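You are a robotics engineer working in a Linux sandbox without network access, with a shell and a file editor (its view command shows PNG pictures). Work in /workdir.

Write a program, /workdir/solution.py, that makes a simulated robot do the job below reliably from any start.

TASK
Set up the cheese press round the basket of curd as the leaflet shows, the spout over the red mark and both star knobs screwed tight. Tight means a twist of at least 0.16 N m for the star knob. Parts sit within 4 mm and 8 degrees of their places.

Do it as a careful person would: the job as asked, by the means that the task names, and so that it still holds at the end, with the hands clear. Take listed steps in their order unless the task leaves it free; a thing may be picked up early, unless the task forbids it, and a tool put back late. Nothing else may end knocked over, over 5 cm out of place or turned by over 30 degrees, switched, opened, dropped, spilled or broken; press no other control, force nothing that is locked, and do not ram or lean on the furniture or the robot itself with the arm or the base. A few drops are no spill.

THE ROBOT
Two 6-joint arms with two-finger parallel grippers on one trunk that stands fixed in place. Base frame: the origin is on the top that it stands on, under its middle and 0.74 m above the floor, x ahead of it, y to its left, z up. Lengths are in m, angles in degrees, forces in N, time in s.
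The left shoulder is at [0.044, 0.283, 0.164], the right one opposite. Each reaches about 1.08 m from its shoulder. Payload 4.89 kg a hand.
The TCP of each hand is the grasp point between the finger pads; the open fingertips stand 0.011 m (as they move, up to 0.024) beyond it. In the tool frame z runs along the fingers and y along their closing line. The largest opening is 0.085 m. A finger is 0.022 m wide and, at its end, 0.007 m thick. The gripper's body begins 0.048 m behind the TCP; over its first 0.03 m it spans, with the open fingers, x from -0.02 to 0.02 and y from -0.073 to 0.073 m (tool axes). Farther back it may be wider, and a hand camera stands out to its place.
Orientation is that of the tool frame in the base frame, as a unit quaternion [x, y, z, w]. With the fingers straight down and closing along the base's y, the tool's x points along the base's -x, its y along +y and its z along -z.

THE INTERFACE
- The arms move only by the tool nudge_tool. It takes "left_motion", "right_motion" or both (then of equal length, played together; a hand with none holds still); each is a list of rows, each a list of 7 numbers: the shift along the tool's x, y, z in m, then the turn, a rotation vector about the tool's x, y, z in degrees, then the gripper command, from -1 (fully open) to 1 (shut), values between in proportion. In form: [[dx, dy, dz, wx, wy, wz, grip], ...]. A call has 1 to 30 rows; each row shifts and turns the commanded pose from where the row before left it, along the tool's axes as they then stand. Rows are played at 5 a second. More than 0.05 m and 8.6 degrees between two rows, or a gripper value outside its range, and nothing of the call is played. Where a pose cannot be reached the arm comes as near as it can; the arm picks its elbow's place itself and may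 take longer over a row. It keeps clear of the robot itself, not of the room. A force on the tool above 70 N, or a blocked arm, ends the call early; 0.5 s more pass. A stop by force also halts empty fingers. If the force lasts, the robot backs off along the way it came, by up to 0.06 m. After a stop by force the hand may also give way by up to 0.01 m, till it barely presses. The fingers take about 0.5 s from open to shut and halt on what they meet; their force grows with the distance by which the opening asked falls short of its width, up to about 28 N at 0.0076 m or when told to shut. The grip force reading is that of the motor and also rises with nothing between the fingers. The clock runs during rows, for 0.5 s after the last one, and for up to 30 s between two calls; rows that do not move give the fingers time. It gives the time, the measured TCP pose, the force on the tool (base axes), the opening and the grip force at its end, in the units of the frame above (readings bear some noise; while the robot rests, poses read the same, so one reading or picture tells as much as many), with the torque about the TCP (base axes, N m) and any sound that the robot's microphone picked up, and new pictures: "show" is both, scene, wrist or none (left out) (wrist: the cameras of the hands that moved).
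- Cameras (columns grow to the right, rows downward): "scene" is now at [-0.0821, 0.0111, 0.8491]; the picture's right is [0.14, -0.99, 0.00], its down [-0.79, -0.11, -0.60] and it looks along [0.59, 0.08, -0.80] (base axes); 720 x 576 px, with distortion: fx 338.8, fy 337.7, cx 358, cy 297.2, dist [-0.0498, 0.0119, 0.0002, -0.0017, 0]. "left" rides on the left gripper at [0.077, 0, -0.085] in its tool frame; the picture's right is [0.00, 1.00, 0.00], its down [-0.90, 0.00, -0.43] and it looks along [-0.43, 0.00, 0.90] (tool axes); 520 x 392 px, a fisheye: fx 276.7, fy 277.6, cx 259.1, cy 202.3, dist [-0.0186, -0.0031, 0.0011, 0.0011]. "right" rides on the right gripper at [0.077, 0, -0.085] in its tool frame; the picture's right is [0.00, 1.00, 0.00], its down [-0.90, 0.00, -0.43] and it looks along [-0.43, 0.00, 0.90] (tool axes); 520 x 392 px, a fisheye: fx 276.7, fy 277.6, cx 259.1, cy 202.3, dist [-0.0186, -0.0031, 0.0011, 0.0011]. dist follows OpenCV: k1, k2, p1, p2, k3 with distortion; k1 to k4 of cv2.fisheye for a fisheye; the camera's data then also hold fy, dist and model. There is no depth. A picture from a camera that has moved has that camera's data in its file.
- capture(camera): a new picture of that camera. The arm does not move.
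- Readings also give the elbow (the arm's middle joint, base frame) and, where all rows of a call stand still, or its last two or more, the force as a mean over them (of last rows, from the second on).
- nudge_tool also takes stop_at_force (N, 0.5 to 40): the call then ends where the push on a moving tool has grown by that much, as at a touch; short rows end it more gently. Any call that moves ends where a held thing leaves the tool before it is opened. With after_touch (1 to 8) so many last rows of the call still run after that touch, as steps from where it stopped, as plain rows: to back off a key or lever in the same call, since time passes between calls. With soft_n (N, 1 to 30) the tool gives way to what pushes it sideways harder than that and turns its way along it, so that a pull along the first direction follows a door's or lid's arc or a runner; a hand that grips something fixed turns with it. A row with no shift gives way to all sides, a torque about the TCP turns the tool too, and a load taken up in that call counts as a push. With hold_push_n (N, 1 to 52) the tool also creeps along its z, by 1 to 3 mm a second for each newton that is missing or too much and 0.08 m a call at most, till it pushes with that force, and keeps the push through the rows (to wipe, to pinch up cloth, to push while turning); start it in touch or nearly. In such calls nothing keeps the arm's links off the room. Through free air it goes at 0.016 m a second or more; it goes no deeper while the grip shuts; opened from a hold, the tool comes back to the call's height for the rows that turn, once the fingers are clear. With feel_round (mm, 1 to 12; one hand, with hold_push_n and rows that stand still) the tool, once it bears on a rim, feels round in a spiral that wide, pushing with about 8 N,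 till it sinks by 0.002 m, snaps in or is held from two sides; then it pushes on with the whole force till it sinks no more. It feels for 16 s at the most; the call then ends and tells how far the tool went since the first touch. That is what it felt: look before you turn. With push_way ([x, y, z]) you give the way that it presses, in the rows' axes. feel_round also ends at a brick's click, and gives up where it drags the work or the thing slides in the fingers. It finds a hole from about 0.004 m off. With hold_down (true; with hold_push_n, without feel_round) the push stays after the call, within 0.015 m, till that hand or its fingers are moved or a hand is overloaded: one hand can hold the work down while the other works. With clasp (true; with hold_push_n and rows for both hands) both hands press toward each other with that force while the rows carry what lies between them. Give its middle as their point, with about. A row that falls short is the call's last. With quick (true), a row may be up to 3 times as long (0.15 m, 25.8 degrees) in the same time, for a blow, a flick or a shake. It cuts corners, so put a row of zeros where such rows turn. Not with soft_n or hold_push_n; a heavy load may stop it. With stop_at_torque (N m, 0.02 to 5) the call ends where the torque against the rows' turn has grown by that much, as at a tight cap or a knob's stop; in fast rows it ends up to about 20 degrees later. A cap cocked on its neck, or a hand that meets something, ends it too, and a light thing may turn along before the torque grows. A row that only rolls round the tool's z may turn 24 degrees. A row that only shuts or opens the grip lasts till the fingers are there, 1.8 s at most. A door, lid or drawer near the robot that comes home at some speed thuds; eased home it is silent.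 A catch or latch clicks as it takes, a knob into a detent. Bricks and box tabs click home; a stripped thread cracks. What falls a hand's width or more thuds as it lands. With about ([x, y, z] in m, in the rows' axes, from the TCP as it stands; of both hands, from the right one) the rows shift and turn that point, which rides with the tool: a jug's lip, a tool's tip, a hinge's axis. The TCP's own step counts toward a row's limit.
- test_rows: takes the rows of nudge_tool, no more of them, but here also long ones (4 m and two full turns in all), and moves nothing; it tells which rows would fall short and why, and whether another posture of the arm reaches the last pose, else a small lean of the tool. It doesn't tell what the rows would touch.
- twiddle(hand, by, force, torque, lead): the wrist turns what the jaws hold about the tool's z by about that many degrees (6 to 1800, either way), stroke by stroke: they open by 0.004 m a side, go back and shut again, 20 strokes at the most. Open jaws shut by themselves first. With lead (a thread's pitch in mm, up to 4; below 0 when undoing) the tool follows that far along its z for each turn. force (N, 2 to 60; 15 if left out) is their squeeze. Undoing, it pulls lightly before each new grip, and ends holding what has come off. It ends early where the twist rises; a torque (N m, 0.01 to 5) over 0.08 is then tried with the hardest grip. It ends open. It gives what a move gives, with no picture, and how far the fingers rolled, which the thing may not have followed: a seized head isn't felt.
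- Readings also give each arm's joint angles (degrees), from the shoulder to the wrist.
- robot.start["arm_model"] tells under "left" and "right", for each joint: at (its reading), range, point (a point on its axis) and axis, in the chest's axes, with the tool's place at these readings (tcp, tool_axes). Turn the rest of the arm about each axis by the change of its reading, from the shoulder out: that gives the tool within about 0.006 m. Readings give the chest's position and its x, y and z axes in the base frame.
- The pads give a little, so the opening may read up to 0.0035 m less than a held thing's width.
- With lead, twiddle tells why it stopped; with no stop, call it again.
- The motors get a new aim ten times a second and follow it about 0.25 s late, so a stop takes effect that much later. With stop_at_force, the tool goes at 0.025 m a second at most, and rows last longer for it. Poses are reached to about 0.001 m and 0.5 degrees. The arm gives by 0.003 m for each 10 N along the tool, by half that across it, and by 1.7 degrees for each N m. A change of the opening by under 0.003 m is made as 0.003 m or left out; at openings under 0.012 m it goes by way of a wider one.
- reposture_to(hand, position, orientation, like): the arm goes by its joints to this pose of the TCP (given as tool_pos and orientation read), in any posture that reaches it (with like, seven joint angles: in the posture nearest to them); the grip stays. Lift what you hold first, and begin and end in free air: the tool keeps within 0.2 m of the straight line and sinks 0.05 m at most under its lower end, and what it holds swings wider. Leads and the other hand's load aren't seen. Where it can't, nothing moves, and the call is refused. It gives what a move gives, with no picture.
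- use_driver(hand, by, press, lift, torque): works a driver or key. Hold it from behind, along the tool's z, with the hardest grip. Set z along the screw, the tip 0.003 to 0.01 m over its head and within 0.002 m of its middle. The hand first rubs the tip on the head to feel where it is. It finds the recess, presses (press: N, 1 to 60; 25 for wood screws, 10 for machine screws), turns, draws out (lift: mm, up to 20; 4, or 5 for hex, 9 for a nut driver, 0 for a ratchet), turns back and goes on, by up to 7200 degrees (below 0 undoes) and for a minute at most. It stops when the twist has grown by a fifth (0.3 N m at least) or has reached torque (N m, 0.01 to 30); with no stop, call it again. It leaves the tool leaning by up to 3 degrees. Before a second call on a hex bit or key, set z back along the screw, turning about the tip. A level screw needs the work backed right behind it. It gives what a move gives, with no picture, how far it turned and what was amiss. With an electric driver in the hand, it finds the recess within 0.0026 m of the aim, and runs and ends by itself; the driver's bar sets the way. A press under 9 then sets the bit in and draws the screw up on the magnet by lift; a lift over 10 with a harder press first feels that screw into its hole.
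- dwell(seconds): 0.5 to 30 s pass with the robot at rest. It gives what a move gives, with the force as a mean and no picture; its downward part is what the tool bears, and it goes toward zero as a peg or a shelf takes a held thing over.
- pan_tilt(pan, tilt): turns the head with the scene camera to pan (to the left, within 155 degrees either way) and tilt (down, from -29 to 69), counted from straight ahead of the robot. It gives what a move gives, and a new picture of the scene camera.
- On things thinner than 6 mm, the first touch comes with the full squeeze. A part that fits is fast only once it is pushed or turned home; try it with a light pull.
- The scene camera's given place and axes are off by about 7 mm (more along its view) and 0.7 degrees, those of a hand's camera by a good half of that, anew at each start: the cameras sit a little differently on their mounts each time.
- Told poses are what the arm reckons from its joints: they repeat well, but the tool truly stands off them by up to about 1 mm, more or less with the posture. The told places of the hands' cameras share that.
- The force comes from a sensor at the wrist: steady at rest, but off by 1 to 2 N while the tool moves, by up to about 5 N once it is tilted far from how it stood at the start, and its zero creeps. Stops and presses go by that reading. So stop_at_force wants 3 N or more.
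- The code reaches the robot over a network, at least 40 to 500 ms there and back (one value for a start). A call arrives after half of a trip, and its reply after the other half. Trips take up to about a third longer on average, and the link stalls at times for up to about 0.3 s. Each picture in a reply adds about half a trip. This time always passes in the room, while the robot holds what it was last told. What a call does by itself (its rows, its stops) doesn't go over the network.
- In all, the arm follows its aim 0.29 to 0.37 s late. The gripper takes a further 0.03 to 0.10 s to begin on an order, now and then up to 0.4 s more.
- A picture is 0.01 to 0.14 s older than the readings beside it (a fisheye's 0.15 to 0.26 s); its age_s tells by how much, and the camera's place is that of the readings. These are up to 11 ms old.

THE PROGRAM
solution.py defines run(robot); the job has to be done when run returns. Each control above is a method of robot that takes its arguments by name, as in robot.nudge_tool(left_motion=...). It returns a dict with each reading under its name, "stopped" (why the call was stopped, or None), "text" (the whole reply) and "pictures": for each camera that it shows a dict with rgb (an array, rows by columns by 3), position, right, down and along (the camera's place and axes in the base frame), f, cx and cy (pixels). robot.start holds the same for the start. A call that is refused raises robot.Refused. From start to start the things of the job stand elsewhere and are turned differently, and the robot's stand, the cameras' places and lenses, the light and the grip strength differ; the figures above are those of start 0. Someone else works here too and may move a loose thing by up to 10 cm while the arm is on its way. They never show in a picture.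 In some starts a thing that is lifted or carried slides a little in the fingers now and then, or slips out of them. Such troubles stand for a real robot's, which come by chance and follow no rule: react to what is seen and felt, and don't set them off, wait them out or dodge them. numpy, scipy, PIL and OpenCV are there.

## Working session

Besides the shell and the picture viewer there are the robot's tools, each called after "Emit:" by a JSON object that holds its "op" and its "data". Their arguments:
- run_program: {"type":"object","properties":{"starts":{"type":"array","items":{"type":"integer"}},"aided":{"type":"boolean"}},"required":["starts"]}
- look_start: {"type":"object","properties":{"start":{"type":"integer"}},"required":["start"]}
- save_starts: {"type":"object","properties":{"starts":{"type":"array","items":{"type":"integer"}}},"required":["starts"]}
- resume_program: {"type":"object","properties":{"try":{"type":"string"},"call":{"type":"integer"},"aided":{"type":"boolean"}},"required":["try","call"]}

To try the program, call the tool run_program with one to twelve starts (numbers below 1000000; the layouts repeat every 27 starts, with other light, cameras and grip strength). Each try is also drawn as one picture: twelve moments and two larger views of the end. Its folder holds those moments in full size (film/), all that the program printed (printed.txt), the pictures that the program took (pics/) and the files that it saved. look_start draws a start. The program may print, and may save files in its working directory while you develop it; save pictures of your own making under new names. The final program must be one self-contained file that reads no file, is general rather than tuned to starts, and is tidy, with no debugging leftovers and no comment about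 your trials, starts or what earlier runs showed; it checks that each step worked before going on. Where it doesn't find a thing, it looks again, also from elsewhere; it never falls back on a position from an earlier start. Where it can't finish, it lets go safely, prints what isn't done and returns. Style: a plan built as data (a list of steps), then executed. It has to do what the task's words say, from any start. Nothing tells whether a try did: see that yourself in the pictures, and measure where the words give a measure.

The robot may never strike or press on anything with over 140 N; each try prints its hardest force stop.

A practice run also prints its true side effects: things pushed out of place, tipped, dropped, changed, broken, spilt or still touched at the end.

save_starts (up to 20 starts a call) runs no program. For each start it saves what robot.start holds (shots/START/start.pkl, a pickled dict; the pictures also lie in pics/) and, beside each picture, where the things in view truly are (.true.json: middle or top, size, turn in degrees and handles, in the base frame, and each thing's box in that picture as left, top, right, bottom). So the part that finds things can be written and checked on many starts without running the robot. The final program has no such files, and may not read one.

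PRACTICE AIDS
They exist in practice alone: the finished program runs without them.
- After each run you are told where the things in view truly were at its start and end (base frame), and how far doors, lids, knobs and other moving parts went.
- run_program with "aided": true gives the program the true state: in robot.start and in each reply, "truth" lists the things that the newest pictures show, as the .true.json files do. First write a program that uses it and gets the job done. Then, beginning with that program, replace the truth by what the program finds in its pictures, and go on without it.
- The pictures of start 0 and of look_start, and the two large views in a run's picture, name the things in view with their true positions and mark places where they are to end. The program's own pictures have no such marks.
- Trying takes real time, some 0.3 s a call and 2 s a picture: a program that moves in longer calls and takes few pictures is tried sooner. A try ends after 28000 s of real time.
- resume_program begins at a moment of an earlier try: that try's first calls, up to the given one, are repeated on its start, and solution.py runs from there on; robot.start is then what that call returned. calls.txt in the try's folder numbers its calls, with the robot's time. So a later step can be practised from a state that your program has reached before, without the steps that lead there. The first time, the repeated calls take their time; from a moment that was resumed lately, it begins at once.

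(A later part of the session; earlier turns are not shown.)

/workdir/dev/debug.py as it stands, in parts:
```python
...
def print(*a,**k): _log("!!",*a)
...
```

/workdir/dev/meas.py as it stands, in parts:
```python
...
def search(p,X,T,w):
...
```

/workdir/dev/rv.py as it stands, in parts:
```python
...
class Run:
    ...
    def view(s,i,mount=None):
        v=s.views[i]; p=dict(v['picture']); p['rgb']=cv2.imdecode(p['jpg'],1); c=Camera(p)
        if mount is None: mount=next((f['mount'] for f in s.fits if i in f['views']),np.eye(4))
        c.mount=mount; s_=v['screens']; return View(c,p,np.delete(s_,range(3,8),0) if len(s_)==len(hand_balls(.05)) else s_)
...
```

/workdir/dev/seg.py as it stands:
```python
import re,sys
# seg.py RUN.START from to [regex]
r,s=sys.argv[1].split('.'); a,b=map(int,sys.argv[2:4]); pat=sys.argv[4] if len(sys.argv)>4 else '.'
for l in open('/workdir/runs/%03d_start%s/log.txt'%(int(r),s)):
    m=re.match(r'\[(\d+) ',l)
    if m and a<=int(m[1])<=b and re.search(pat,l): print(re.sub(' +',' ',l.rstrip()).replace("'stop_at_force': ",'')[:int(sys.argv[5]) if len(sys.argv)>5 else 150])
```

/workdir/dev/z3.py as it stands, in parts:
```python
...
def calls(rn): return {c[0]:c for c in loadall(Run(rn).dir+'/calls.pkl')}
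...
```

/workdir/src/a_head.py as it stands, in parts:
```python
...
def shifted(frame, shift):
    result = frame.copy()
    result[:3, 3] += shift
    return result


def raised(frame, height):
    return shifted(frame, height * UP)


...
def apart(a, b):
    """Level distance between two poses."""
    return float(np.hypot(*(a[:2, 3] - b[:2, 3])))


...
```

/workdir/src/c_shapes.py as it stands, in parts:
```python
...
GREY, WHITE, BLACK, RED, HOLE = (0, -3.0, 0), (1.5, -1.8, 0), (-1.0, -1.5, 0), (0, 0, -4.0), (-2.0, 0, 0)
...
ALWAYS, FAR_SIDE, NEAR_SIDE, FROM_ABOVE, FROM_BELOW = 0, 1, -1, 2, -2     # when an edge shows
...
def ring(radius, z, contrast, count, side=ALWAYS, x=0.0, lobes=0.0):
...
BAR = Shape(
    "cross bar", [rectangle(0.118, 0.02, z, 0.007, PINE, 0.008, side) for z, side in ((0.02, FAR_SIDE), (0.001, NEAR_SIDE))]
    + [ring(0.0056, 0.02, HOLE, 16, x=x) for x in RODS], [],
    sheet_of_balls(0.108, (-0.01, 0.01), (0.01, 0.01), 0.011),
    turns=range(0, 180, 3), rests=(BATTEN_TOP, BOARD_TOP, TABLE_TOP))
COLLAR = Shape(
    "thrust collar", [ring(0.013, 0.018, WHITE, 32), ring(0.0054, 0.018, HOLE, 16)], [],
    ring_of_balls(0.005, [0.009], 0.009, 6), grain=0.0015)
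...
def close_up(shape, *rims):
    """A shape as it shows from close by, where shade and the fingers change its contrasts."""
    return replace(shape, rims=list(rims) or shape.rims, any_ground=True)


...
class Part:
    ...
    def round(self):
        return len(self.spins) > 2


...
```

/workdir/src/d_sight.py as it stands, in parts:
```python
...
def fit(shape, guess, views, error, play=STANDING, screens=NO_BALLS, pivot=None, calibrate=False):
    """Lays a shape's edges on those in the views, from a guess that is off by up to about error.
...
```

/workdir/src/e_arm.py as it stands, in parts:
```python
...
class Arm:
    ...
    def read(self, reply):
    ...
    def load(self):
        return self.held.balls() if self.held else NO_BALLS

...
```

```bash
cd /workdir; cat dev/rv.py; cat src/d_sight.py
```

```text
import sys
exec(open('/workdir/dev/v0.py').read())
for f in ('e_arm','f_bench','g_steps'): exec(compile(open(f'/workdir/src/{f}.py').read(),f,'exec'))
import glob
SH={s.name:s for s in (PRESS,LEAFLET,PAN,BASKET,DISC,PEG,BLOCK,BORE,BAR,COLLAR,KNOB)}
def loadall(p):
    o=[]
    with open(p,'rb') as f:
        while True:
            try: o.append(pickle.load(f))
            except EOFError: return o
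class Run:
    def __init__(s,n):
        s.dir=glob.glob('/workdir/runs/%03d_start%s'%(int(str(n).split('.')[0]),(str(n).split('.')+['*'])[1]))[0]; s.views={v['id']:v for v in loadall(s.dir+'/views.pkl')}; s.fits=loadall(s.dir+'/fits.pkl')
    def view(s,i,mount=None):
        v=s.views[i]; p=dict(v['picture']); p['rgb']=cv2.imdecode(p['jpg'],1); c=Camera(p)
        if mount is None: mount=next((f['mount'] for f in s.fits if i in f['views']),np.eye(4))
        c.mount=mount; s_=v['screens']; return View(c,p,np.delete(s_,range(3,8),0) if len(s_)==len(hand_balls(.05)) else s_)
    def at(s,n,shape=None): return [f for f in s.fits if f['n']==n and (shape is None or shape in f['shape'])]
    def pic(s,f,sc=2,which=-1):
        v=s.view(f['views'][which],f['mount']); im=overlay(v,[(SH[f['shape']],f['frame'])],sc); cv2.putText(im,'%d %s q%.2f'%(f['n'],f['shape'],f['q']),(10,25),0,.7,(255,255,0),2); return im
if __name__=='__main__':
    R=Run(sys.argv[1]); ims=[]
    for a in sys.argv[2:]:
        n,_,sh=a.partition(':'); fs=R.at(int(n),sh or None)
        if fs: ims.append(R.pic(fs[-1] if sh else fs[0],2 if len(sys.argv)<7 else 1))
        else: ims+=[R.view(i).rgb.astype(np.uint8) for i,v in R.views.items() if v['n']==int(n)]
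    save('/workdir/m.png',ims,2 if len(ims)<5 else 3)


# ---------------------------------------------------------------- seeing

TONES = np.array([[1 / 3, 1 / 3, 1 / 3], [1, 0, -1], [-0.5, 1, -0.5]])    # of the logarithm of red, green, blue
ANY_CONTRAST = np.array([1.5, 1.5, 5.0])
EDGE_ERROR = 0.0006     # how far a true edge may lie from a shape's
NO_BALLS = np.empty((0, 4))

# How far a fit may take a thing from where it was thought to be: m along, degrees about its axes.
STANDING = np.array([0.02, 0.02, 0.0002, 0.01, 0.01, 20])
ANY_HEIGHT = np.array([0.02, 0.02, 0.01, 0.01, 0.01, 20])
UNCALIBRATED = np.array([0.02, 0.02, 0.008, 0.7, 0.7, 20])
ANYHOW = np.array([0.02, 0.02, 0.02, 15, 15, 15])
FIXED = np.array([0.0003, 0.0003, 0.0002, 0.01, 0.01, 0.1])
GRIPPED = np.array([0.001, 0.001, 0.00001, 0.01, 0.01, 1])
SLIDING = np.array([0.00001, 0.001, 0.004, 0.01, 0.01, 1])
TIPPING = np.array([0.008, 0.001, 0.008, 1.5, 8, 4])
MOUNT_PLAY = np.array([0.004, 0.004, 0.004, 0.5, 0.5, 0.5])


class Camera:
    """A lens, and how it sits on its mount compared with its told place."""

    def __init__(self, picture):
        self.focal = np.array([picture["f"], picture.get("fy", picture["f"])])
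        self.centre = np.array([picture["cx"], picture["cy"]])
        self.dist = np.asarray(picture.get("dist", np.zeros(5)), float)
        self.fisheye = picture.get("model") == "fisheye"
        self.mount = np.eye(4)

    def pixels(self, points):
        x, y, z = points.T
        k = self.dist
        off_axis = np.hypot(x, y) + 1e-9
        angle = np.arctan2(off_axis, z)
        if self.fisheye:
            flat = points[:, :2] * (angle * np.polyval([*k[::-1], 1], angle ** 2) / off_axis)[:, None]
        else:
            a, b = x / np.maximum(z, 1e-3), y / np.maximum(z, 1e-3)
            r2 = a * a + b * b
            scale = np.polyval([k[4], k[1], k[0], 1], r2) + 2 * (k[3] * a + k[2] * b)
            flat = np.column_stack([a * scale + k[3] * r2, b * scale + k[2] * r2])
        return np.where(angle[:, None] < 1.07, flat * self.focal + self.centre, -100.0)


class View:
    """A picture, with the balls that stood in its way."""

    def __init__(self, camera, picture, screens=NO_BALLS):
        self.camera, self.screens = camera, screens
        self.rgb = picture["rgb"].astype(np.float32)
        self.told = np.eye(4)
        self.told[:3, :3] = Rotation.from_matrix(np.column_stack([picture[k] for k in ("right", "down", "along")])).as_matrix()
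        self.told[:3, 3] = picture["position"]

    @property
    def frame(self):
        return self.told @ self.camera.mount

    def pixels(self, points):
        return self.camera.pixels(apply(inverse(self.frame), points))

    def shows(self, points, screens=NO_BALLS):
        """Which points lie inside the picture and behind no ball."""
        pixels = self.pixels(points)
        inside = np.all((pixels > 3) & (pixels < np.array(self.rgb.shape[1::-1]) - 4), axis=1)
        balls, eye = np.vstack([self.screens, screens]), self.frame[:3, 3]
        centres, rays = balls[:, :3] - eye, points - eye
        length = np.linalg.norm(rays, axis=1, keepdims=True)
        depth = rays @ centres.T / length
        pierced = np.sum(centres ** 2, axis=1) - depth ** 2 < balls[:, 3] ** 2
        return inside & ~np.any(pierced & (depth > 0.015) & (depth < length - balls[:, 3]), axis=1)

    def sample(self, pixels):
        return cv2.remap(self.rgb, pixels.astype(np.float32), None, cv2.INTER_LINEAR, borderMode=cv2.BORDER_REPLICATE)


@dataclass
class Sighting:
    frame: np.ndarray
    quality: float      # the share of the edges in view that were found where the shape has them
    shown: float        # the share of the shape's edges that was in view
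    whole: bool = True  # whether its spout, if it has one, was found too
    support: int = 0    # how many points of its edges were found


def way_across(here, ahead, outside):
    """Unit steps in a picture across edges, out of the thing."""
    across = (ahead - here)[:, ::-1] * (1, -1) / (np.linalg.norm(ahead - here, axis=1, keepdims=True) + 1e-9)
    return across * np.sign(np.sum(across * (outside - here), axis=1, keepdims=True))


def match_edges(view, shape, frame, width, screens):
    """Seeks each edge across its course: the points, the pixels found, the way across, their strength."""
    every = shape.edges(apply(inverse(frame), view.frame[:3, 3]))
    edges = every[view.shows(apply(frame, every[:, :3]), screens)]
    if not len(edges):
        return np.empty((0, 3)), np.empty((0, 2)), np.empty((0, 2)), np.empty(0), len(every)
    here, ahead, outside = (view.pixels(apply(frame, edges[:, :3] + step))
                            for step in (0, 2e-4 * edges[:, 3:6], 2e-4 * edges[:, 6:9]))
    across = way_across(here, ahead, outside)
    along = across[:, ::-1] * (1, -1)
    steps = np.arange(-np.ceil(2 * width) - 3, np.ceil(2 * width) + 4) / 2
    line = here[:, None] + steps[:, None] * across[:, None]
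    colours = np.mean([view.sample(line + k * along[:, None]) for k in (-1, 0, 1)], axis=0)
    change = (colours[:, :-4] - colours[:, 4:]) / (colours.mean(axis=1, keepdims=True) + 10) @ TONES.T
    drop = np.linalg.norm(change * ANY_CONTRAST, axis=2) - 0.08 if shape.any_ground else np.einsum("nst,nt->ns", change, edges[:, 9:12])
    steps = steps[2:-2]
    best = np.argmax((drop * np.exp(-0.5 * (steps / width) ** 2))[:, 1:-1], axis=1) + 1
    before, peak, after = (drop[np.arange(len(best)), best + k] for k in (-1, 0, 1))
    offset = steps[best] + 0.5 * np.clip((before - after) / np.minimum(2 * (before + after - 2 * peak), -1e-6), -1, 1)
    return edges[:, :3], here + offset[:, None] * across, across, peak, len(every)


def fit(shape, guess, views, error, play=STANDING, screens=NO_BALLS, pivot=None, calibrate=False):
    """Lays a shape's edges on those in the views, from a guess that is off by up to about error.

    The play counts in the pivot's axes, else in the thing's. With calibrate, the camera's mount is fitted too."""
    camera = views[0].camera
    mount, pivot = camera.mount, guess if pivot is None else pivot
    play = np.concatenate([play, MOUNT_PLAY]) if calibrate else play
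    change = np.zeros(len(play))

    def placed(values):
        if calibrate:
            camera.mount = mount @ twist(values[6:9], values[9:])
        return pivot @ twist(values[:3], values[3:6]) @ inverse(pivot) @ guess

    def misses(values):
        frame = placed(values)
        return np.concatenate([np.sum((view.pixels(apply(frame, points)) - found) * across, axis=1)
                               for view, (points, found, across, _, _) in zip(views, matches)])

    scales = np.array([view.camera.focal[0] / np.linalg.norm(view.frame[:3, 3] - guess[:3, 3]) for view in views])
    allowed = np.maximum(1, EDGE_ERROR * scales)
    for share in (1, 1, 0.5, 0.5, 0.25, 0.1, 0, 0):
        frame = placed(change)
        widths = np.clip(share * error * scales, 2 * allowed, 30)
        matches = [match_edges(view, shape, frame, width, screens) for view, width in zip(views, widths)]
        strength = np.concatenate([match[3] for match in matches])
        if len(strength) < 8:
            return Sighting(placed(0 * change), 0.0, 0.0)
        miss = misses(change)
        slopes = np.column_stack([(misses(change + 1e-3 * unit) - miss) * 1e3 for unit in np.diag(play)])
        step = np.zeros(len(play))
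        for scale in np.array([1, 0.6, 0.4, 0.25, 0.25, 0.25]) * max(widths):
            weight = np.clip(strength - 0.1, 0, 0.5) * 2 / (1 + ((miss + slopes @ step) / scale) ** 2) / scale ** 2
            step = -np.linalg.solve(slopes.T @ (weight[:, None] * slopes) + np.eye(len(play)),
                                    slopes.T @ (weight * miss) + change / play)
        change = change + step * play
    agreeing = (np.abs(misses(change)) < np.repeat(allowed, [len(match[0]) for match in matches])) & (strength > 0.2)
    on_spout = np.concatenate([match[0][:, 0] for match in matches]) > shape.spout
    return Sighting(placed(change), float(agreeing.mean()), len(strength) / sum(match[4] for match in matches),
                    shape.spout == np.inf or np.sum(agreeing & on_spout) >= 11 * len(views), int(agreeing.sum()))


def likely_places(view, shape, middle, radius, rest, count):
    """Slides a shape's outline over the picture, as if it stood at the height rest, and gives the best poses."""
    eye, grain = view.frame[:3, 3], shape.grain
    posts = [ring(r, z, contrast, 8, x=x) for x, r, foot, top, contrast in shape.flanks
             for z in np.arange(foot + 0.02, top, 0.035)]
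    edges = np.vstack(shape.rims + posts)
    rim = int(np.hypot(edges[:, 0], edges[:, 1]).max() / grain) + 3
    span = 2 * int(radius / grain) + 1
    axis = (np.arange(span + 2 * rim) - span // 2 - rim) * grain
    xs, ys = np.meshgrid(middle[0] + axis, middle[1] + axis, indexing="ij")

    @lru_cache(maxsize=None)
    def level(z):
        points = np.dstack([xs, ys, np.full(xs.shape, rest + z)])
        sparse = points[::4, ::4]
        shown = view.shows(sparse.reshape(-1, 3)).reshape(sparse.shape[:2]).repeat(4, 0).repeat(4, 1)
        colours = view.sample(view.pixels(points.reshape(-1, 3)).reshape(*xs.shape, 2))
        return np.log(cv2.GaussianBlur(colours, (0, 0), 0.8) + 10), shown[:len(axis), :len(axis)]

    @lru_cache(maxsize=None)
    def response(z, contrast, side, direction):
        colours, shown = level(z)
        out_x, out_y = np.cos(direction * np.pi / 8), np.sin(direction * np.pi / 8)
        slope_x, slope_y = np.gradient(colours @ (np.array(contrast) @ TONES))
        facing = ((xs - eye[0]) * out_x + (ys - eye[1]) * out_y) * side >= 0
        return (np.clip(-4 * (slope_x * out_x + slope_y * out_y), -0.6, 0.6) * shown * facing).astype(np.float32)

    scores = np.zeros((len(shape.turns), span, span), np.float32)
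    for score, yaw in zip(scores, shape.turns):
        cells = np.round(apply(pose(yaw=yaw), edges[:, :3])[:, :2] / grain).astype(int) + rim
        directions = np.round((np.degrees(np.arctan2(edges[:, 7], edges[:, 6])) + yaw) / 22.5).astype(int) % 16
        for edge, (i, j), direction in zip(edges, cells, directions):
            score += response(edge[2], tuple(edge[9:12]), edge[12], direction)[i:i + span, j:j + span]
    places, near = [], max(rim // 2, 6)
    for _ in range(count):
        k, i, j = np.unravel_index(scores.argmax(), scores.shape)
        places.append(pose(xs[i + rim, 0], ys[0, j + rim], rest, shape.turns[k]))
        alike = np.abs(wrap(np.array(shape.turns) - shape.turns[k])) < 90
        scores[alike, max(i - near, 0):i + near, max(j - near, 0):j + near] = -1
    return places


def find(view, shape, middle, radius, play=STANDING, count=4):
    """Sightings of a shape within radius of a point, the best first and each place only once."""
    sightings = [fit(shape, guess, [view], 2.5 * shape.grain, play)
                 for rest in shape.rests for guess in likely_places(view, shape, middle, radius, rest, count)]
    distinct = []
    for sighting in sorted(sightings, key=lambda s: -s.quality * min(s.shown, 0.7) - s.whole + 2 * abs(s.frame[2, 3] - shape.rests[0])):
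        if all(apart(sighting.frame, other.frame) > 0.024 for other in distinct):
            distinct.append(sighting)
    return distinct


def likely_falls(view, shape, middle, screens, tile=0.14):
    """Slides a shape's outline, for each way that it may lie, over nine tiles round a point; gives poses, the best first."""
    eye, grain, level = view.frame[:3, 3], max(shape.grain, 0.002), BOARD_TOP + 0.02
    half, rim = int(tile / 2 / grain), int(2.5 * np.abs(shape.points(np.eye(4))).max() / grain)
    axis = np.arange(-3 * half - rim, 3 * half + rim + 1) * grain
    grid = np.dstack([*np.meshgrid(middle[0] + axis, middle[1] + axis, indexing="ij"), np.full((len(axis),) * 2, level)])
    beyond = eye + 1.15 * (grid[::3, ::3] - eye)
    shown = view.shows(beyond.reshape(-1, 3), screens).reshape(beyond.shape[:2]).repeat(3, 0).repeat(3, 1)[:len(axis), :len(axis)]
    colours = np.log(cv2.GaussianBlur(view.sample(view.pixels(grid.reshape(-1, 3)).reshape(*shown.shape, 2)), (0, 0), 0.9) + 10)

    @lru_cache(maxsize=None)
    def response(contrast, direction):
        slope_x, slope_y = np.gradient(colours @ (np.array(contrast) @ TONES))
        drop = -4 * (slope_x * np.cos(direction * np.pi / 8) + slope_y * np.sin(direction * np.pi / 8))
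        return (np.clip(drop, -0.6, 0.6) * shown).astype(np.float32)

    def best_near(frame):
        edges = shape.edges(apply(inverse(frame), eye))
        rays = (apply(frame, edges[:, :3] + step) - eye for step in (0, 2e-4 * edges[:, 3:6], 2e-4 * edges[:, 6:9]))
        here, ahead, outside = (eye[:2] + ray[:, :2] * (level - eye[2]) / ray[:, 2:] for ray in rays)
        directions = np.round(np.arctan2(*way_across(here, ahead, outside).T[::-1]) * 8 / np.pi).astype(int) % 16
        corners = np.clip(np.round((here - grid[0, 0, :2]) / grain).astype(int) - half, 0, len(axis) - 2 * half)
        score = sum(response(tuple(contrast), direction)[i:i + 2 * half, j:j + 2 * half]
                    for contrast, direction, (i, j) in zip(edges[:, 9:12], directions, corners)) / len(edges)
        cell = np.array(np.unravel_index(score.argmax(), score.shape)) - half
        return score.max(), shifted(frame, (*cell * grain * (eye[2] - shape.points(frame)[:, 2].mean()) / (eye[2] - level), 0))

    places = [max((best_near(pose(middle[0] + x, middle[1] + y, BOARD_TOP, yaw) @ shape.lying(tilt)) for yaw in shape.turns),
                  key=lambda place: place[0])
              for x, y, tilt in product((-tile, 0, tile), (-tile, 0, tile), shape.tilts)]
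    return [frame for _, frame in sorted(places, key=lambda place: -place[0])]


def middle_of(shape, frame):
    return twist(shape.points(frame).mean(axis=0))


def fit_fallen(shape, guess, views, error, screens):
    """Fits a thing at the tilt of the guess, or at any tilt if that is clearly better."""
    level, free = (fit(shape, guess, views, error, play, screens, middle_of(shape, guess)) for play in (ANY_HEIGHT, ANYHOW))
    return replace(free, quality=free.quality - 0.08) if free.quality - 0.08 > level.quality else level


def find_fallen(views, shape, middle, screens):
    """Sightings of a shape however it may lie, from two views, the best first."""
    sightings = []
    for view in views:
        for guess in likely_falls(view, shape, middle, screens)[:2 + 2 * len(shape.tilts)]:
            ray = middle_of(shape, guess)[:3, 3] - view.frame[:3, 3]
            sightings += [fit_fallen(shape, shifted(guess, ray * (rest - BOARD_TOP) / ray[2]), views, 3 * shape.grain, screens)
                          for rest in (TABLE_TOP, BOARD_TOP, PRESS_TOP)]
    grounded = [seen for seen in sightings if seen.whole and seen.shown > 0.55 and -0.005 < shape.foot(seen.frame) < 0.05]
    return sorted(grounded, key=lambda seen: -seen.quality - 0.3 * seen.support / max(other.support + 1 for other in grounded))
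```

```bash
cd /workdir/dev; python3 rv.py 28.114 292 294
```

```text
(no output)
```

View /workdir/m.png

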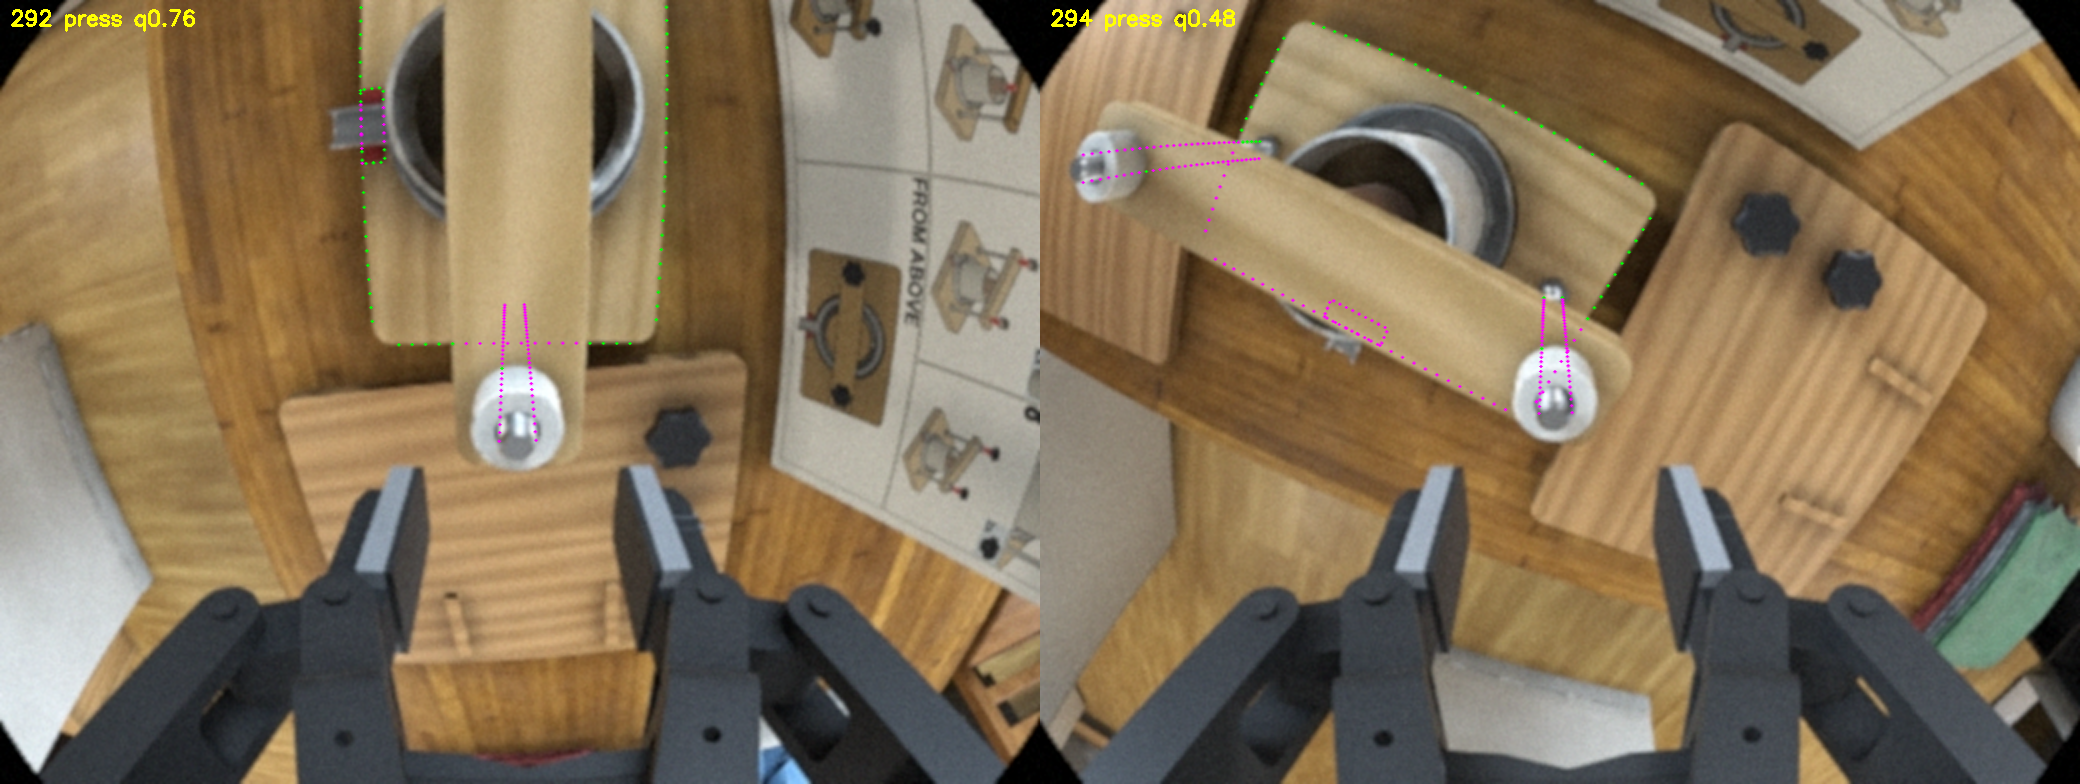

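```bash
cd /workdir; python3 - <<'E'
import re,glob,collections,numpy as np
# quality in check_seat for each part, and press quality
Q=collections.defaultdict(list); P=[]
for d in sorted(glob.glob('runs/026_*')+glob.glob('runs/028_*')):
    L=open(d+'/log.txt').read().split('\n'); inside=False
    for l in L:
        if '> check_seat' in l: inside=True; continue
        if '> ' in l and '->' not in l: inside=False
        m=re.search(r'fit (.*?) (\d) \(.*q([\d.]+) s([\d.]+)',l)
        if m and m[1]=='press': P.append((float(m[3]),float(m[4]),d[5:],l.split()[0],inside))
        elif m and inside: Q[m[1]].append((float(m[3]),d[14:],l.split()[0]))
for k,v in Q.items(): v.sort(); print(k,len(v),np.percentile([x[0] for x in v],[10,50]).round(2),v[:5])
P.sort(); print(len(P),np.percentile([p[0] for p in P],[1,5,50])); print(*P[:14],sep='\n')
E
```

```text
whey pan 24 [0.95 0.98] [(0.93, '120', '[42'), (0.94, '113', '[42'), (0.95, '101', '[51'), (0.95, '114', '[42'), (0.96, '104', '[42')]
curd basket 24 [0.97 0.99] [(0.85, '118', '[88'), (0.92, '101', '[72'), (0.97, '109', '[63'), (0.97, '120', '[63'), (0.98, '100', '[76')]
disc's peg 24 [0.96 1.  ] [(0.92, '119', '[116'), (0.96, '102', '[109'), (0.96, '105', '[87'), (0.96, '108', '[127'), (0.96, '111', '[83')]
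block's bore 23 [0.97 1.  ] [(0.96, '105', '[108'), (0.96, '108', '[147'), (0.96, '109', '[515'), (1.0, '101', '[113'), (1.0, '102', '[130')]
cross bar 23 [0.58 0.65] [(0.58, '101', '[133'), (0.58, '119', '[157'), (0.58, '120', '[125'), (0.6, '106', '[294'), (0.61, '118', '[152')]
thrust collar 55 [0.5  0.56] [(0.47, '102', '[184'), (0.49, '103', '[175'), (0.49, '113', '[150'), (0.49, '114', '[292'), (0.49, '119', '[178')]
846 [0.5745 0.67   0.85  ]
(0.47, 0.47, '028_start114', '[294', True)
(0.48, 0.47, '028_start114', '[294', True)
(0.51, 0.42, '026_start103', '[177', True)
(0.52, 0.47, '026_start105', '[181', True)
(0.52, 0.55, '026_start110', '[215', False)
(0.53, 0.55, '026_start111', '[212', False)
(0.56, 0.54, '028_start117', '[200', False)
(0.57, 0.53, '026_start101', '[211', False)
(0.57, 0.59, '028_start113', '[164', False)
(0.58, 0.36, '028_start133', '[328', False)
(0.58, 0.53, '026_start102', '[245', False)
(0.61, 0.39, '028_start118', '[237', False)
(0.61, 0.53, '028_start115', '[185', False)
(0.62, 0.53, '026_start105', '[193', False)
```

```bash
cd /workdir/dev; cat > x15.py <<'E'
exec(open('rv.py').read().split("if __name__")[0])
import re,os
C2=replace(COLLAR,rims=[ring(0.0129,0.018,WHITE,32,FAR_SIDE),ring(0.0125,0.0,WHITE,32,NEAR_SIDE)])
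C3=replace(COLLAR,rims=[ring(0.0129,0.018,WHITE,32,FAR_SIDE),ring(0.0125,0.0,GREY,32,NEAR_SIDE)])
C4=replace(COLLAR,rims=[ring(0.0129,0.018,GREY,32,FAR_SIDE),ring(0.0125,0.0,GREY,32,NEAR_SIDE)])
B2=replace(BAR,rims=BAR.rims[:2]); B3=close_up(BAR,*BAR.rims[:2])
res={}
for d in sorted(glob.glob('/workdir/runs/026_*')+glob.glob('/workdir/runs/028_*')):
    R=Run(d.split('/')[-1].replace('_start','.'))
    for f in R.fits:
        if f['error']==0.003 and f['shape'] in ('thrust collar','cross bar') and f['guess'][2,3]>.14:
            v=R.view(f['views'][0],f['mount'])
            for n,s in ((('C',COLLAR),('C2',C2),('C3',C3),('C4',C4)) if 'collar' in f['shape'] else (('B',BAR),('B2',B2),('B3',B3))):
                r=fit(s,f['guess'],[v],.003,**f['k']); w=fit(s,raised(f['guess'],.028 if 'collar' in f['shape'] else .02),[v],.003,**f['k'])
                o=fit(s,shifted(f['guess'],(.012,.012,0)),[v],.003,**f['k'])
                res.setdefault(n,[]).append((r.quality,apart(r.frame,f['guess'])*1000,w.quality*(apart(w.frame,f['guess'])<.0035),o.quality*(apart(o.frame,shifted(f['guess'],(.012,.012,0)))<.0035)))
for n,v in res.items(): v=np.array(v); print(n,len(v),'q',np.percentile(v[:,0],[0,10,50]).round(2),'off',np.percentile(v[:,1],[50,100]).round(1),'wrong h',np.percentile(v[:,2],[50,100]).round(2),'wrong xy',v[:,3].max().round(2))
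E
python3 x15.py
```

```text
B 23 q [0.58 0.59 0.65] off [0.6 1.5] wrong h [0.35 0.4 ] wrong xy 0.57
B2 23 q [0.72 0.73 0.79] off [0.6 1.3] wrong h [0.   0.52] wrong xy 0.7
B3 23 q [0.46 0.48 0.59] off [0.6 1.3] wrong h [0.   0.33] wrong xy 0.56
C 55 q [0.47 0.5  0.56] off [0.5 6.1] wrong h [0.06 0.21] wrong xy 0.28
C2 55 q [0.94 0.97 1.  ] off [0.5 5.6] wrong h [0.   0.22] wrong xy 0.21
C3 55 q [0.91 0.97 1.  ] off [0.5 5.7] wrong h [0.   0.22] wrong xy 0.29
C4 55 q [0.97 1.   1.  ] off [0.5 5.7] wrong h [0.   0.16] wrong xy 0.19
```

```bash
cd /workdir; python3 dev/seg.py 28.121 240 517 'carry_out|twidd|!!|knob' 230 | cut -c1-230; python3 dev/seg.py 28.121 268 356 'nudge 3' 230 | awk '{printf "%s ", $(NF-2)}'; echo;  python3 dev/seg.py 28.121 358 517 'nudge 3' 230 | awk '{printf "%s ", $(NF-2)}'
```

```text
[243 543] > carry_out first star knob screwed down
[246 552] fit star knob 1 (0.5075,-0.0088,0.1907,y111.1,t0.0) d [-1.5 -0.2 -0.3] q0.63 s1.00
[246 552] fit star knob 1 (0.5075,-0.0088,0.1907,y111.1,t0.0) d [-1.5 -0.2 -0.3] q0.67 s1.00
[246 552] fit star knob 1 (0.5075,-0.0088,0.1907,y111.2,t0.0) d [-1.5 -0.2 -0.3] q0.67 s1.00
[246 552] fit star knob 1 (0.5075,-0.0088,0.1907,y111.2,t0.0) d [-1.5 -0.2 -0.3] q0.66 s1.00
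[249 570] l twidd 0 {'by': 900} [0.508, -0.0081, 0.2206] F [-0.6, 1.2, 0.3] Mz 0.0 gap 0.0512 the twist at the wrist rose to the torque asked for 30.0
[251 573] > carry_out second star knob screwed down
[254 578] fit star knob 1 (0.5248,0.1817,0.1907,y71.6,t0.0) d [-1.2 1.3 -0.3] q0.62 s1.00
[254 578] fit star knob 1 (0.5223,0.1806,0.1910,y102.6,t0.0) d [-3.6 0.2 -0. ] q0.19 s1.00
[254 578] fit star knob 1 (0.5247,0.1817,0.1907,y131.5,t0.0) d [-1.3 1.3 -0.3] q0.57 s1.00
[254 578] fit star knob 1 (0.5247,0.1817,0.1907,y131.7,t0.0) d [-1.3 1.3 -0.3] q0.59 s1.00
[257 640] l twidd 0 {'by': 900} [0.5261, 0.1812, 0.2168] F [-0.7, 0.7, 0.4] Mz -0.01 gap 0.0512 900.0
[258 709] l twidd 0 {'by': 900} [0.5258, 0.1813, 0.2149] F [-0.5, 1.4, 0.7] Mz -0.01 gap 0.0517 900.0
[259 732] l twidd 0 {'by': 900} [0.5258, 0.1816, 0.2152] F [-0.5, 1.2, 0.3] Mz -0.01 gap 0.0517 the twist at the wrist rose to the torque asked for 31.0
[261 735] > carry_out first star knob tight
[264 740] fit star knob 1 (0.5091,-0.0073,0.1903,y82.6,t0.0) d [-1.7 -0.1 -0.3] q0.75 s1.00
[264 740] fit star knob 1 (0.5091,-0.0073,0.1903,y83.2,t0.0) d [-1.6 -0. -0.3] q0.78 s1.00
[264 740] fit star knob 1 (0.5091,-0.0073,0.1903,y142.5,t0.0) d [-1.6 -0.1 -0.3] q0.76 s1.00
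[264 740] fit star knob 1 (0.5091,-0.0073,0.1903,y142.6,t0.0) d [-1.6 -0.1 -0.3] q0.75 s1.00
[353 861] fit star knob 1 (0.5078,-0.0074,0.1899,y64.0,t0.0) d [-1.3 1.1 -0.3] q0.76 s1.00
[353 861] fit star knob 1 (0.5078,-0.0074,0.1899,y123.7,t0.0) d [-1.3 1.1 -0.3] q0.72 s1.00
[353 861] fit star knob 1 (0.5078,-0.0074,0.1899,y123.8,t0.0) d [-1.3 1.1 -0.3] q0.76 s1.00
[353 861] fit star knob 1 (0.5078,-0.0074,0.1899,y123.9,t0.0) d [-1.3 1.1 -0.3] q0.78 s1.00
[356 878] l twidd 0 {'by': 900} [0.5088, -0.0071, 0.2201] F [-0.4, 1.1, 0.1] Mz 0.0 gap 0.0512 the twist at the wrist rose to the torque asked for 16.0
[358 881] !! first star knob tight: the star knob is not tight
[361 885] fit star knob 1 (0.5086,-0.0065,0.1898,y109.6,t0.0) d [-1. 1.6 -0.3] q0.65 s1.00
[361 885] fit star knob 1 (0.5086,-0.0065,0.1898,y109.8,t0.0) d [-1. 1.6 -0.3] q0.71 s1.00
[361 885] fit star knob 1 (0.5086,-0.0065,0.1898,y109.9,t0.0) d [-1. 1.7 -0.3] q0.59 s1.00
[361 885] fit star knob 1 (0.5086,-0.0064,0.1898,y110.0,t0.0) d [-1. 1.7 -0.3] q0.56 s1.00
[450 1007] fit star knob 1 (0.5072,-0.0076,0.1895,y90.1,t0.0) d [-1.8 0.3 -0.3] q0.66 s1.00
[450 1007] fit star knob 1 (0.5072,-0.0076,0.1895,y90.2,t0.0) d [-1.8 0.3 -0.3] q0.66 s1.00
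[450 1007] fit star knob 1 (0.5072,-0.0076,0.1895,y90.3,t0.0) d [-1.8 0.3 -0.3] q0.68 s1.00
[450 1007] fit star knob 1 (0.5072,-0.0076,0.1895,y150.0,t0.0) d [-1.8 0.3 -0.3] q0.66 s1.00
[453 1071] l twidd 0 {'by': 900} [0.508, -0.0087, 0.2163] F [-0.5, 0.4, -0.2] Mz 0.0 gap 0.0512 870.0
[454 1144] l twidd 0 {'by': 900} [0.5083, -0.0085, 0.2144] F [-0.4, 0.5, 0.1] Mz -0.01 gap 0.0517 the twist at the wrist rose to the torque asked for 763.0
[456 1147] !! first star knob tight: the star knob is not tight
[459 1152] fit star knob 1 (0.5063,-0.0070,0.1841,y78.2,t0.0) d [-1.8 1.3 -0.3] q0.50 s1.00
[459 1152] fit star knob 1 (0.5064,-0.0070,0.1841,y78.8,t0.0) d [-1.7 1.3 -0.3] q0.53 s1.00
[459 1152] fit star knob 1 (0.5063,-0.0070,0.1841,y137.5,t0.0) d [-1.8 1.3 -0.3] q0.47 s1.00
[459 1152] fit star knob 1 (0.5063,-0.0069,0.1841,y137.4,t0.0) d [-1.8 1.4 -0.3] q0.50 s1.00
[482 1185] > carry_out second star knob tight
[485 1192] fit star knob 1 (0.5219,0.1806,0.1850,y87.9,t0.0) d [-3.4 -0.7 -0.2] q0.47 s1.00
[485 1192] fit star knob 1 (0.5219,0.1806,0.1850,y88.1,t0.0) d [-3.4 -0.7 -0.2] q0.47 s1.00
[485 1192] fit star knob 1 (0.5219,0.1806,0.1850,y88.3,t0.0) d [-3.4 -0.7 -0.2] q0.49 s1.00
[485 1192] fit star knob 1 (0.5220,0.1806,0.1850,y147.7,t0.0) d [-3.3 -0.7 -0.2] q0.46 s1.00
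[504 1221] > carry_out leaflet back in its place
[516 1245] > carry_out hands clear
[517 1248] !! The press is set up.
[517 1248] !! real 2244 cpu 27
0.0 0.03 0.03 0.03 0.02 0.03 0.03 0.03 0.03 0.03 0.03 0.03 0.03 0.03 0.03 0.03 0.04 0.03 0.03 0.02 0.03 0.03 0.03 0.02 0.03 0.03 0.03 0.03 0.01 0.03 0.03 0.01 0.03 0.03 0.02 0.02 0.03 0.03 0.03 0.03 
0.0 -0.01 0.02 0.02 0.04 0.02 0.02 0.03 0.03 0.01 0.03 0.03 0.02 0.02 0.02 0.02 0.03 0.02 0.01 0.04 0.03 0.03 0.01 0.03 0.03 0.03 0.02 0.02 0.03 0.03 0.03 0.01 0.02 0.03 0.02 0.02 0.02 0.03 0.02 0.02 0.03 0.0 -0.02 0.06 0.1 0.13 0.13 0.18 0.16 0.24 0.26 0.0 0.08 0.14 0.17 0.14 0.22 0.24 0.27 
```

```bash
cd /workdir; python3 - <<'E'
import re,glob
for d in sorted(glob.glob('runs/026_*')+glob.glob('runs/028_*')):
    out=''
    for l in open(d+'/log.txt'):
        if 'carry_out' in l and ('screwed' in l or 'tight' in l): out+=' |'
        m=re.search(r"twidd.*?\[[-\d.]+, [-\d.]+, ([\d.]+)\].* ([\d.]+)\s*$",l)
        if m: out+=' %s:%d%s'%(m[1][3:],float(m[2]),'*' if 'twist' in l else '')
    print(d[5:],out)
E
python3 - <<'E'
import pickle
f=open('/workdir/runs/028_start121/calls.pkl','rb')
while 1:
    n,name,k,r=pickle.load(f)
    if n in(249,356): print(r['text'][:700].split('left_tool_pos')[0]); print({a:b for a,b in r.items() if not a.startswith(('left','right','text','chest'))})
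    if n>356: break
E
```

```text
026_start100 
026_start101  | 163:900 13:900 129:38* | 165:900 123:900 126:8* | |
026_start102  | 168:890 14:900 142:29* | 175:900 152:890 155:30* | |
026_start103  | 169:900 132:900 135:30* | 171:900 136:900 139:30* | |
026_start104  | 166:900 144:900 147:30* | 16:890 134:900 137:38* | |
026_start105  | 177:900 141:900 141:39* | 166:900 138:900 141:39* | |
026_start106  | 173:900 141:900 141:9* | 174:900 146:900 142:30* | |
026_start107  | 18:900 162:900 169:9* | 181:900 154:890 154:30* | |
026_start108  | 155:900 137:890 141:30* | 163:900 134:900 132:30* | |
026_start109  | 185:900 149:900 151:30* | 171:900 138:900 142:30* | |
026_start110  | 166:900 138:890 138:40* | 172:900 142:900 143:10* | |
026_start111  | 171:890 14:900 143:30* | 173:900 148:900 149:30* | |
028_start109  | 171:900 14:900 139:30* | 158:900 13:900 131:30* | |
028_start112  | 168:900 141:900 14:30* | 173:900 143:890 144:40* | |
028_start113  | 174:900 144:900 145:9* | 152:900 125:900 13:30* | |
028_start114 
028_start115  | 164:900 138:900 14:30* | 167:900 134:900 133:30* | |
028_start116  | 169:900 131:900 13:38* | 172:900 145:900 144:103* | |
028_start117  | 159:900 126:890 128:30* | 174:890 149:900 152:30* | |
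028_start118  | 174:890 133:900 131:30* | 171:900 148:900 149:29* | |
028_start119  | 168:900 142:900 142:30* | 171:900 147:900 152:30* | |
028_start120  | 178:900 141:900 138:38* | 175:890 144:900 146:30* | |
028_start121  | 206:30* | 168:900 149:900 152:31* | 201:16* 163:870 144:763* |
028_start133  | 173:900 149:900 151:8* | 162:900 133:890 131:40* | |
time: 569.7

{'stopped': 'the twist at the wrist rose to the torque asked for', 'time': 569.7, 'head pan, tilt': [11.2, 53.7], 'fingers rolled': 30.0, 'strokes': 2}
time: 878.0

{'stopped': 'the twist at the wrist rose to the torque asked for', 'time': 878.0, 'head pan, tilt': [11.2, 53.7], 'fingers rolled': 16.0, 'strokes': 2}
```

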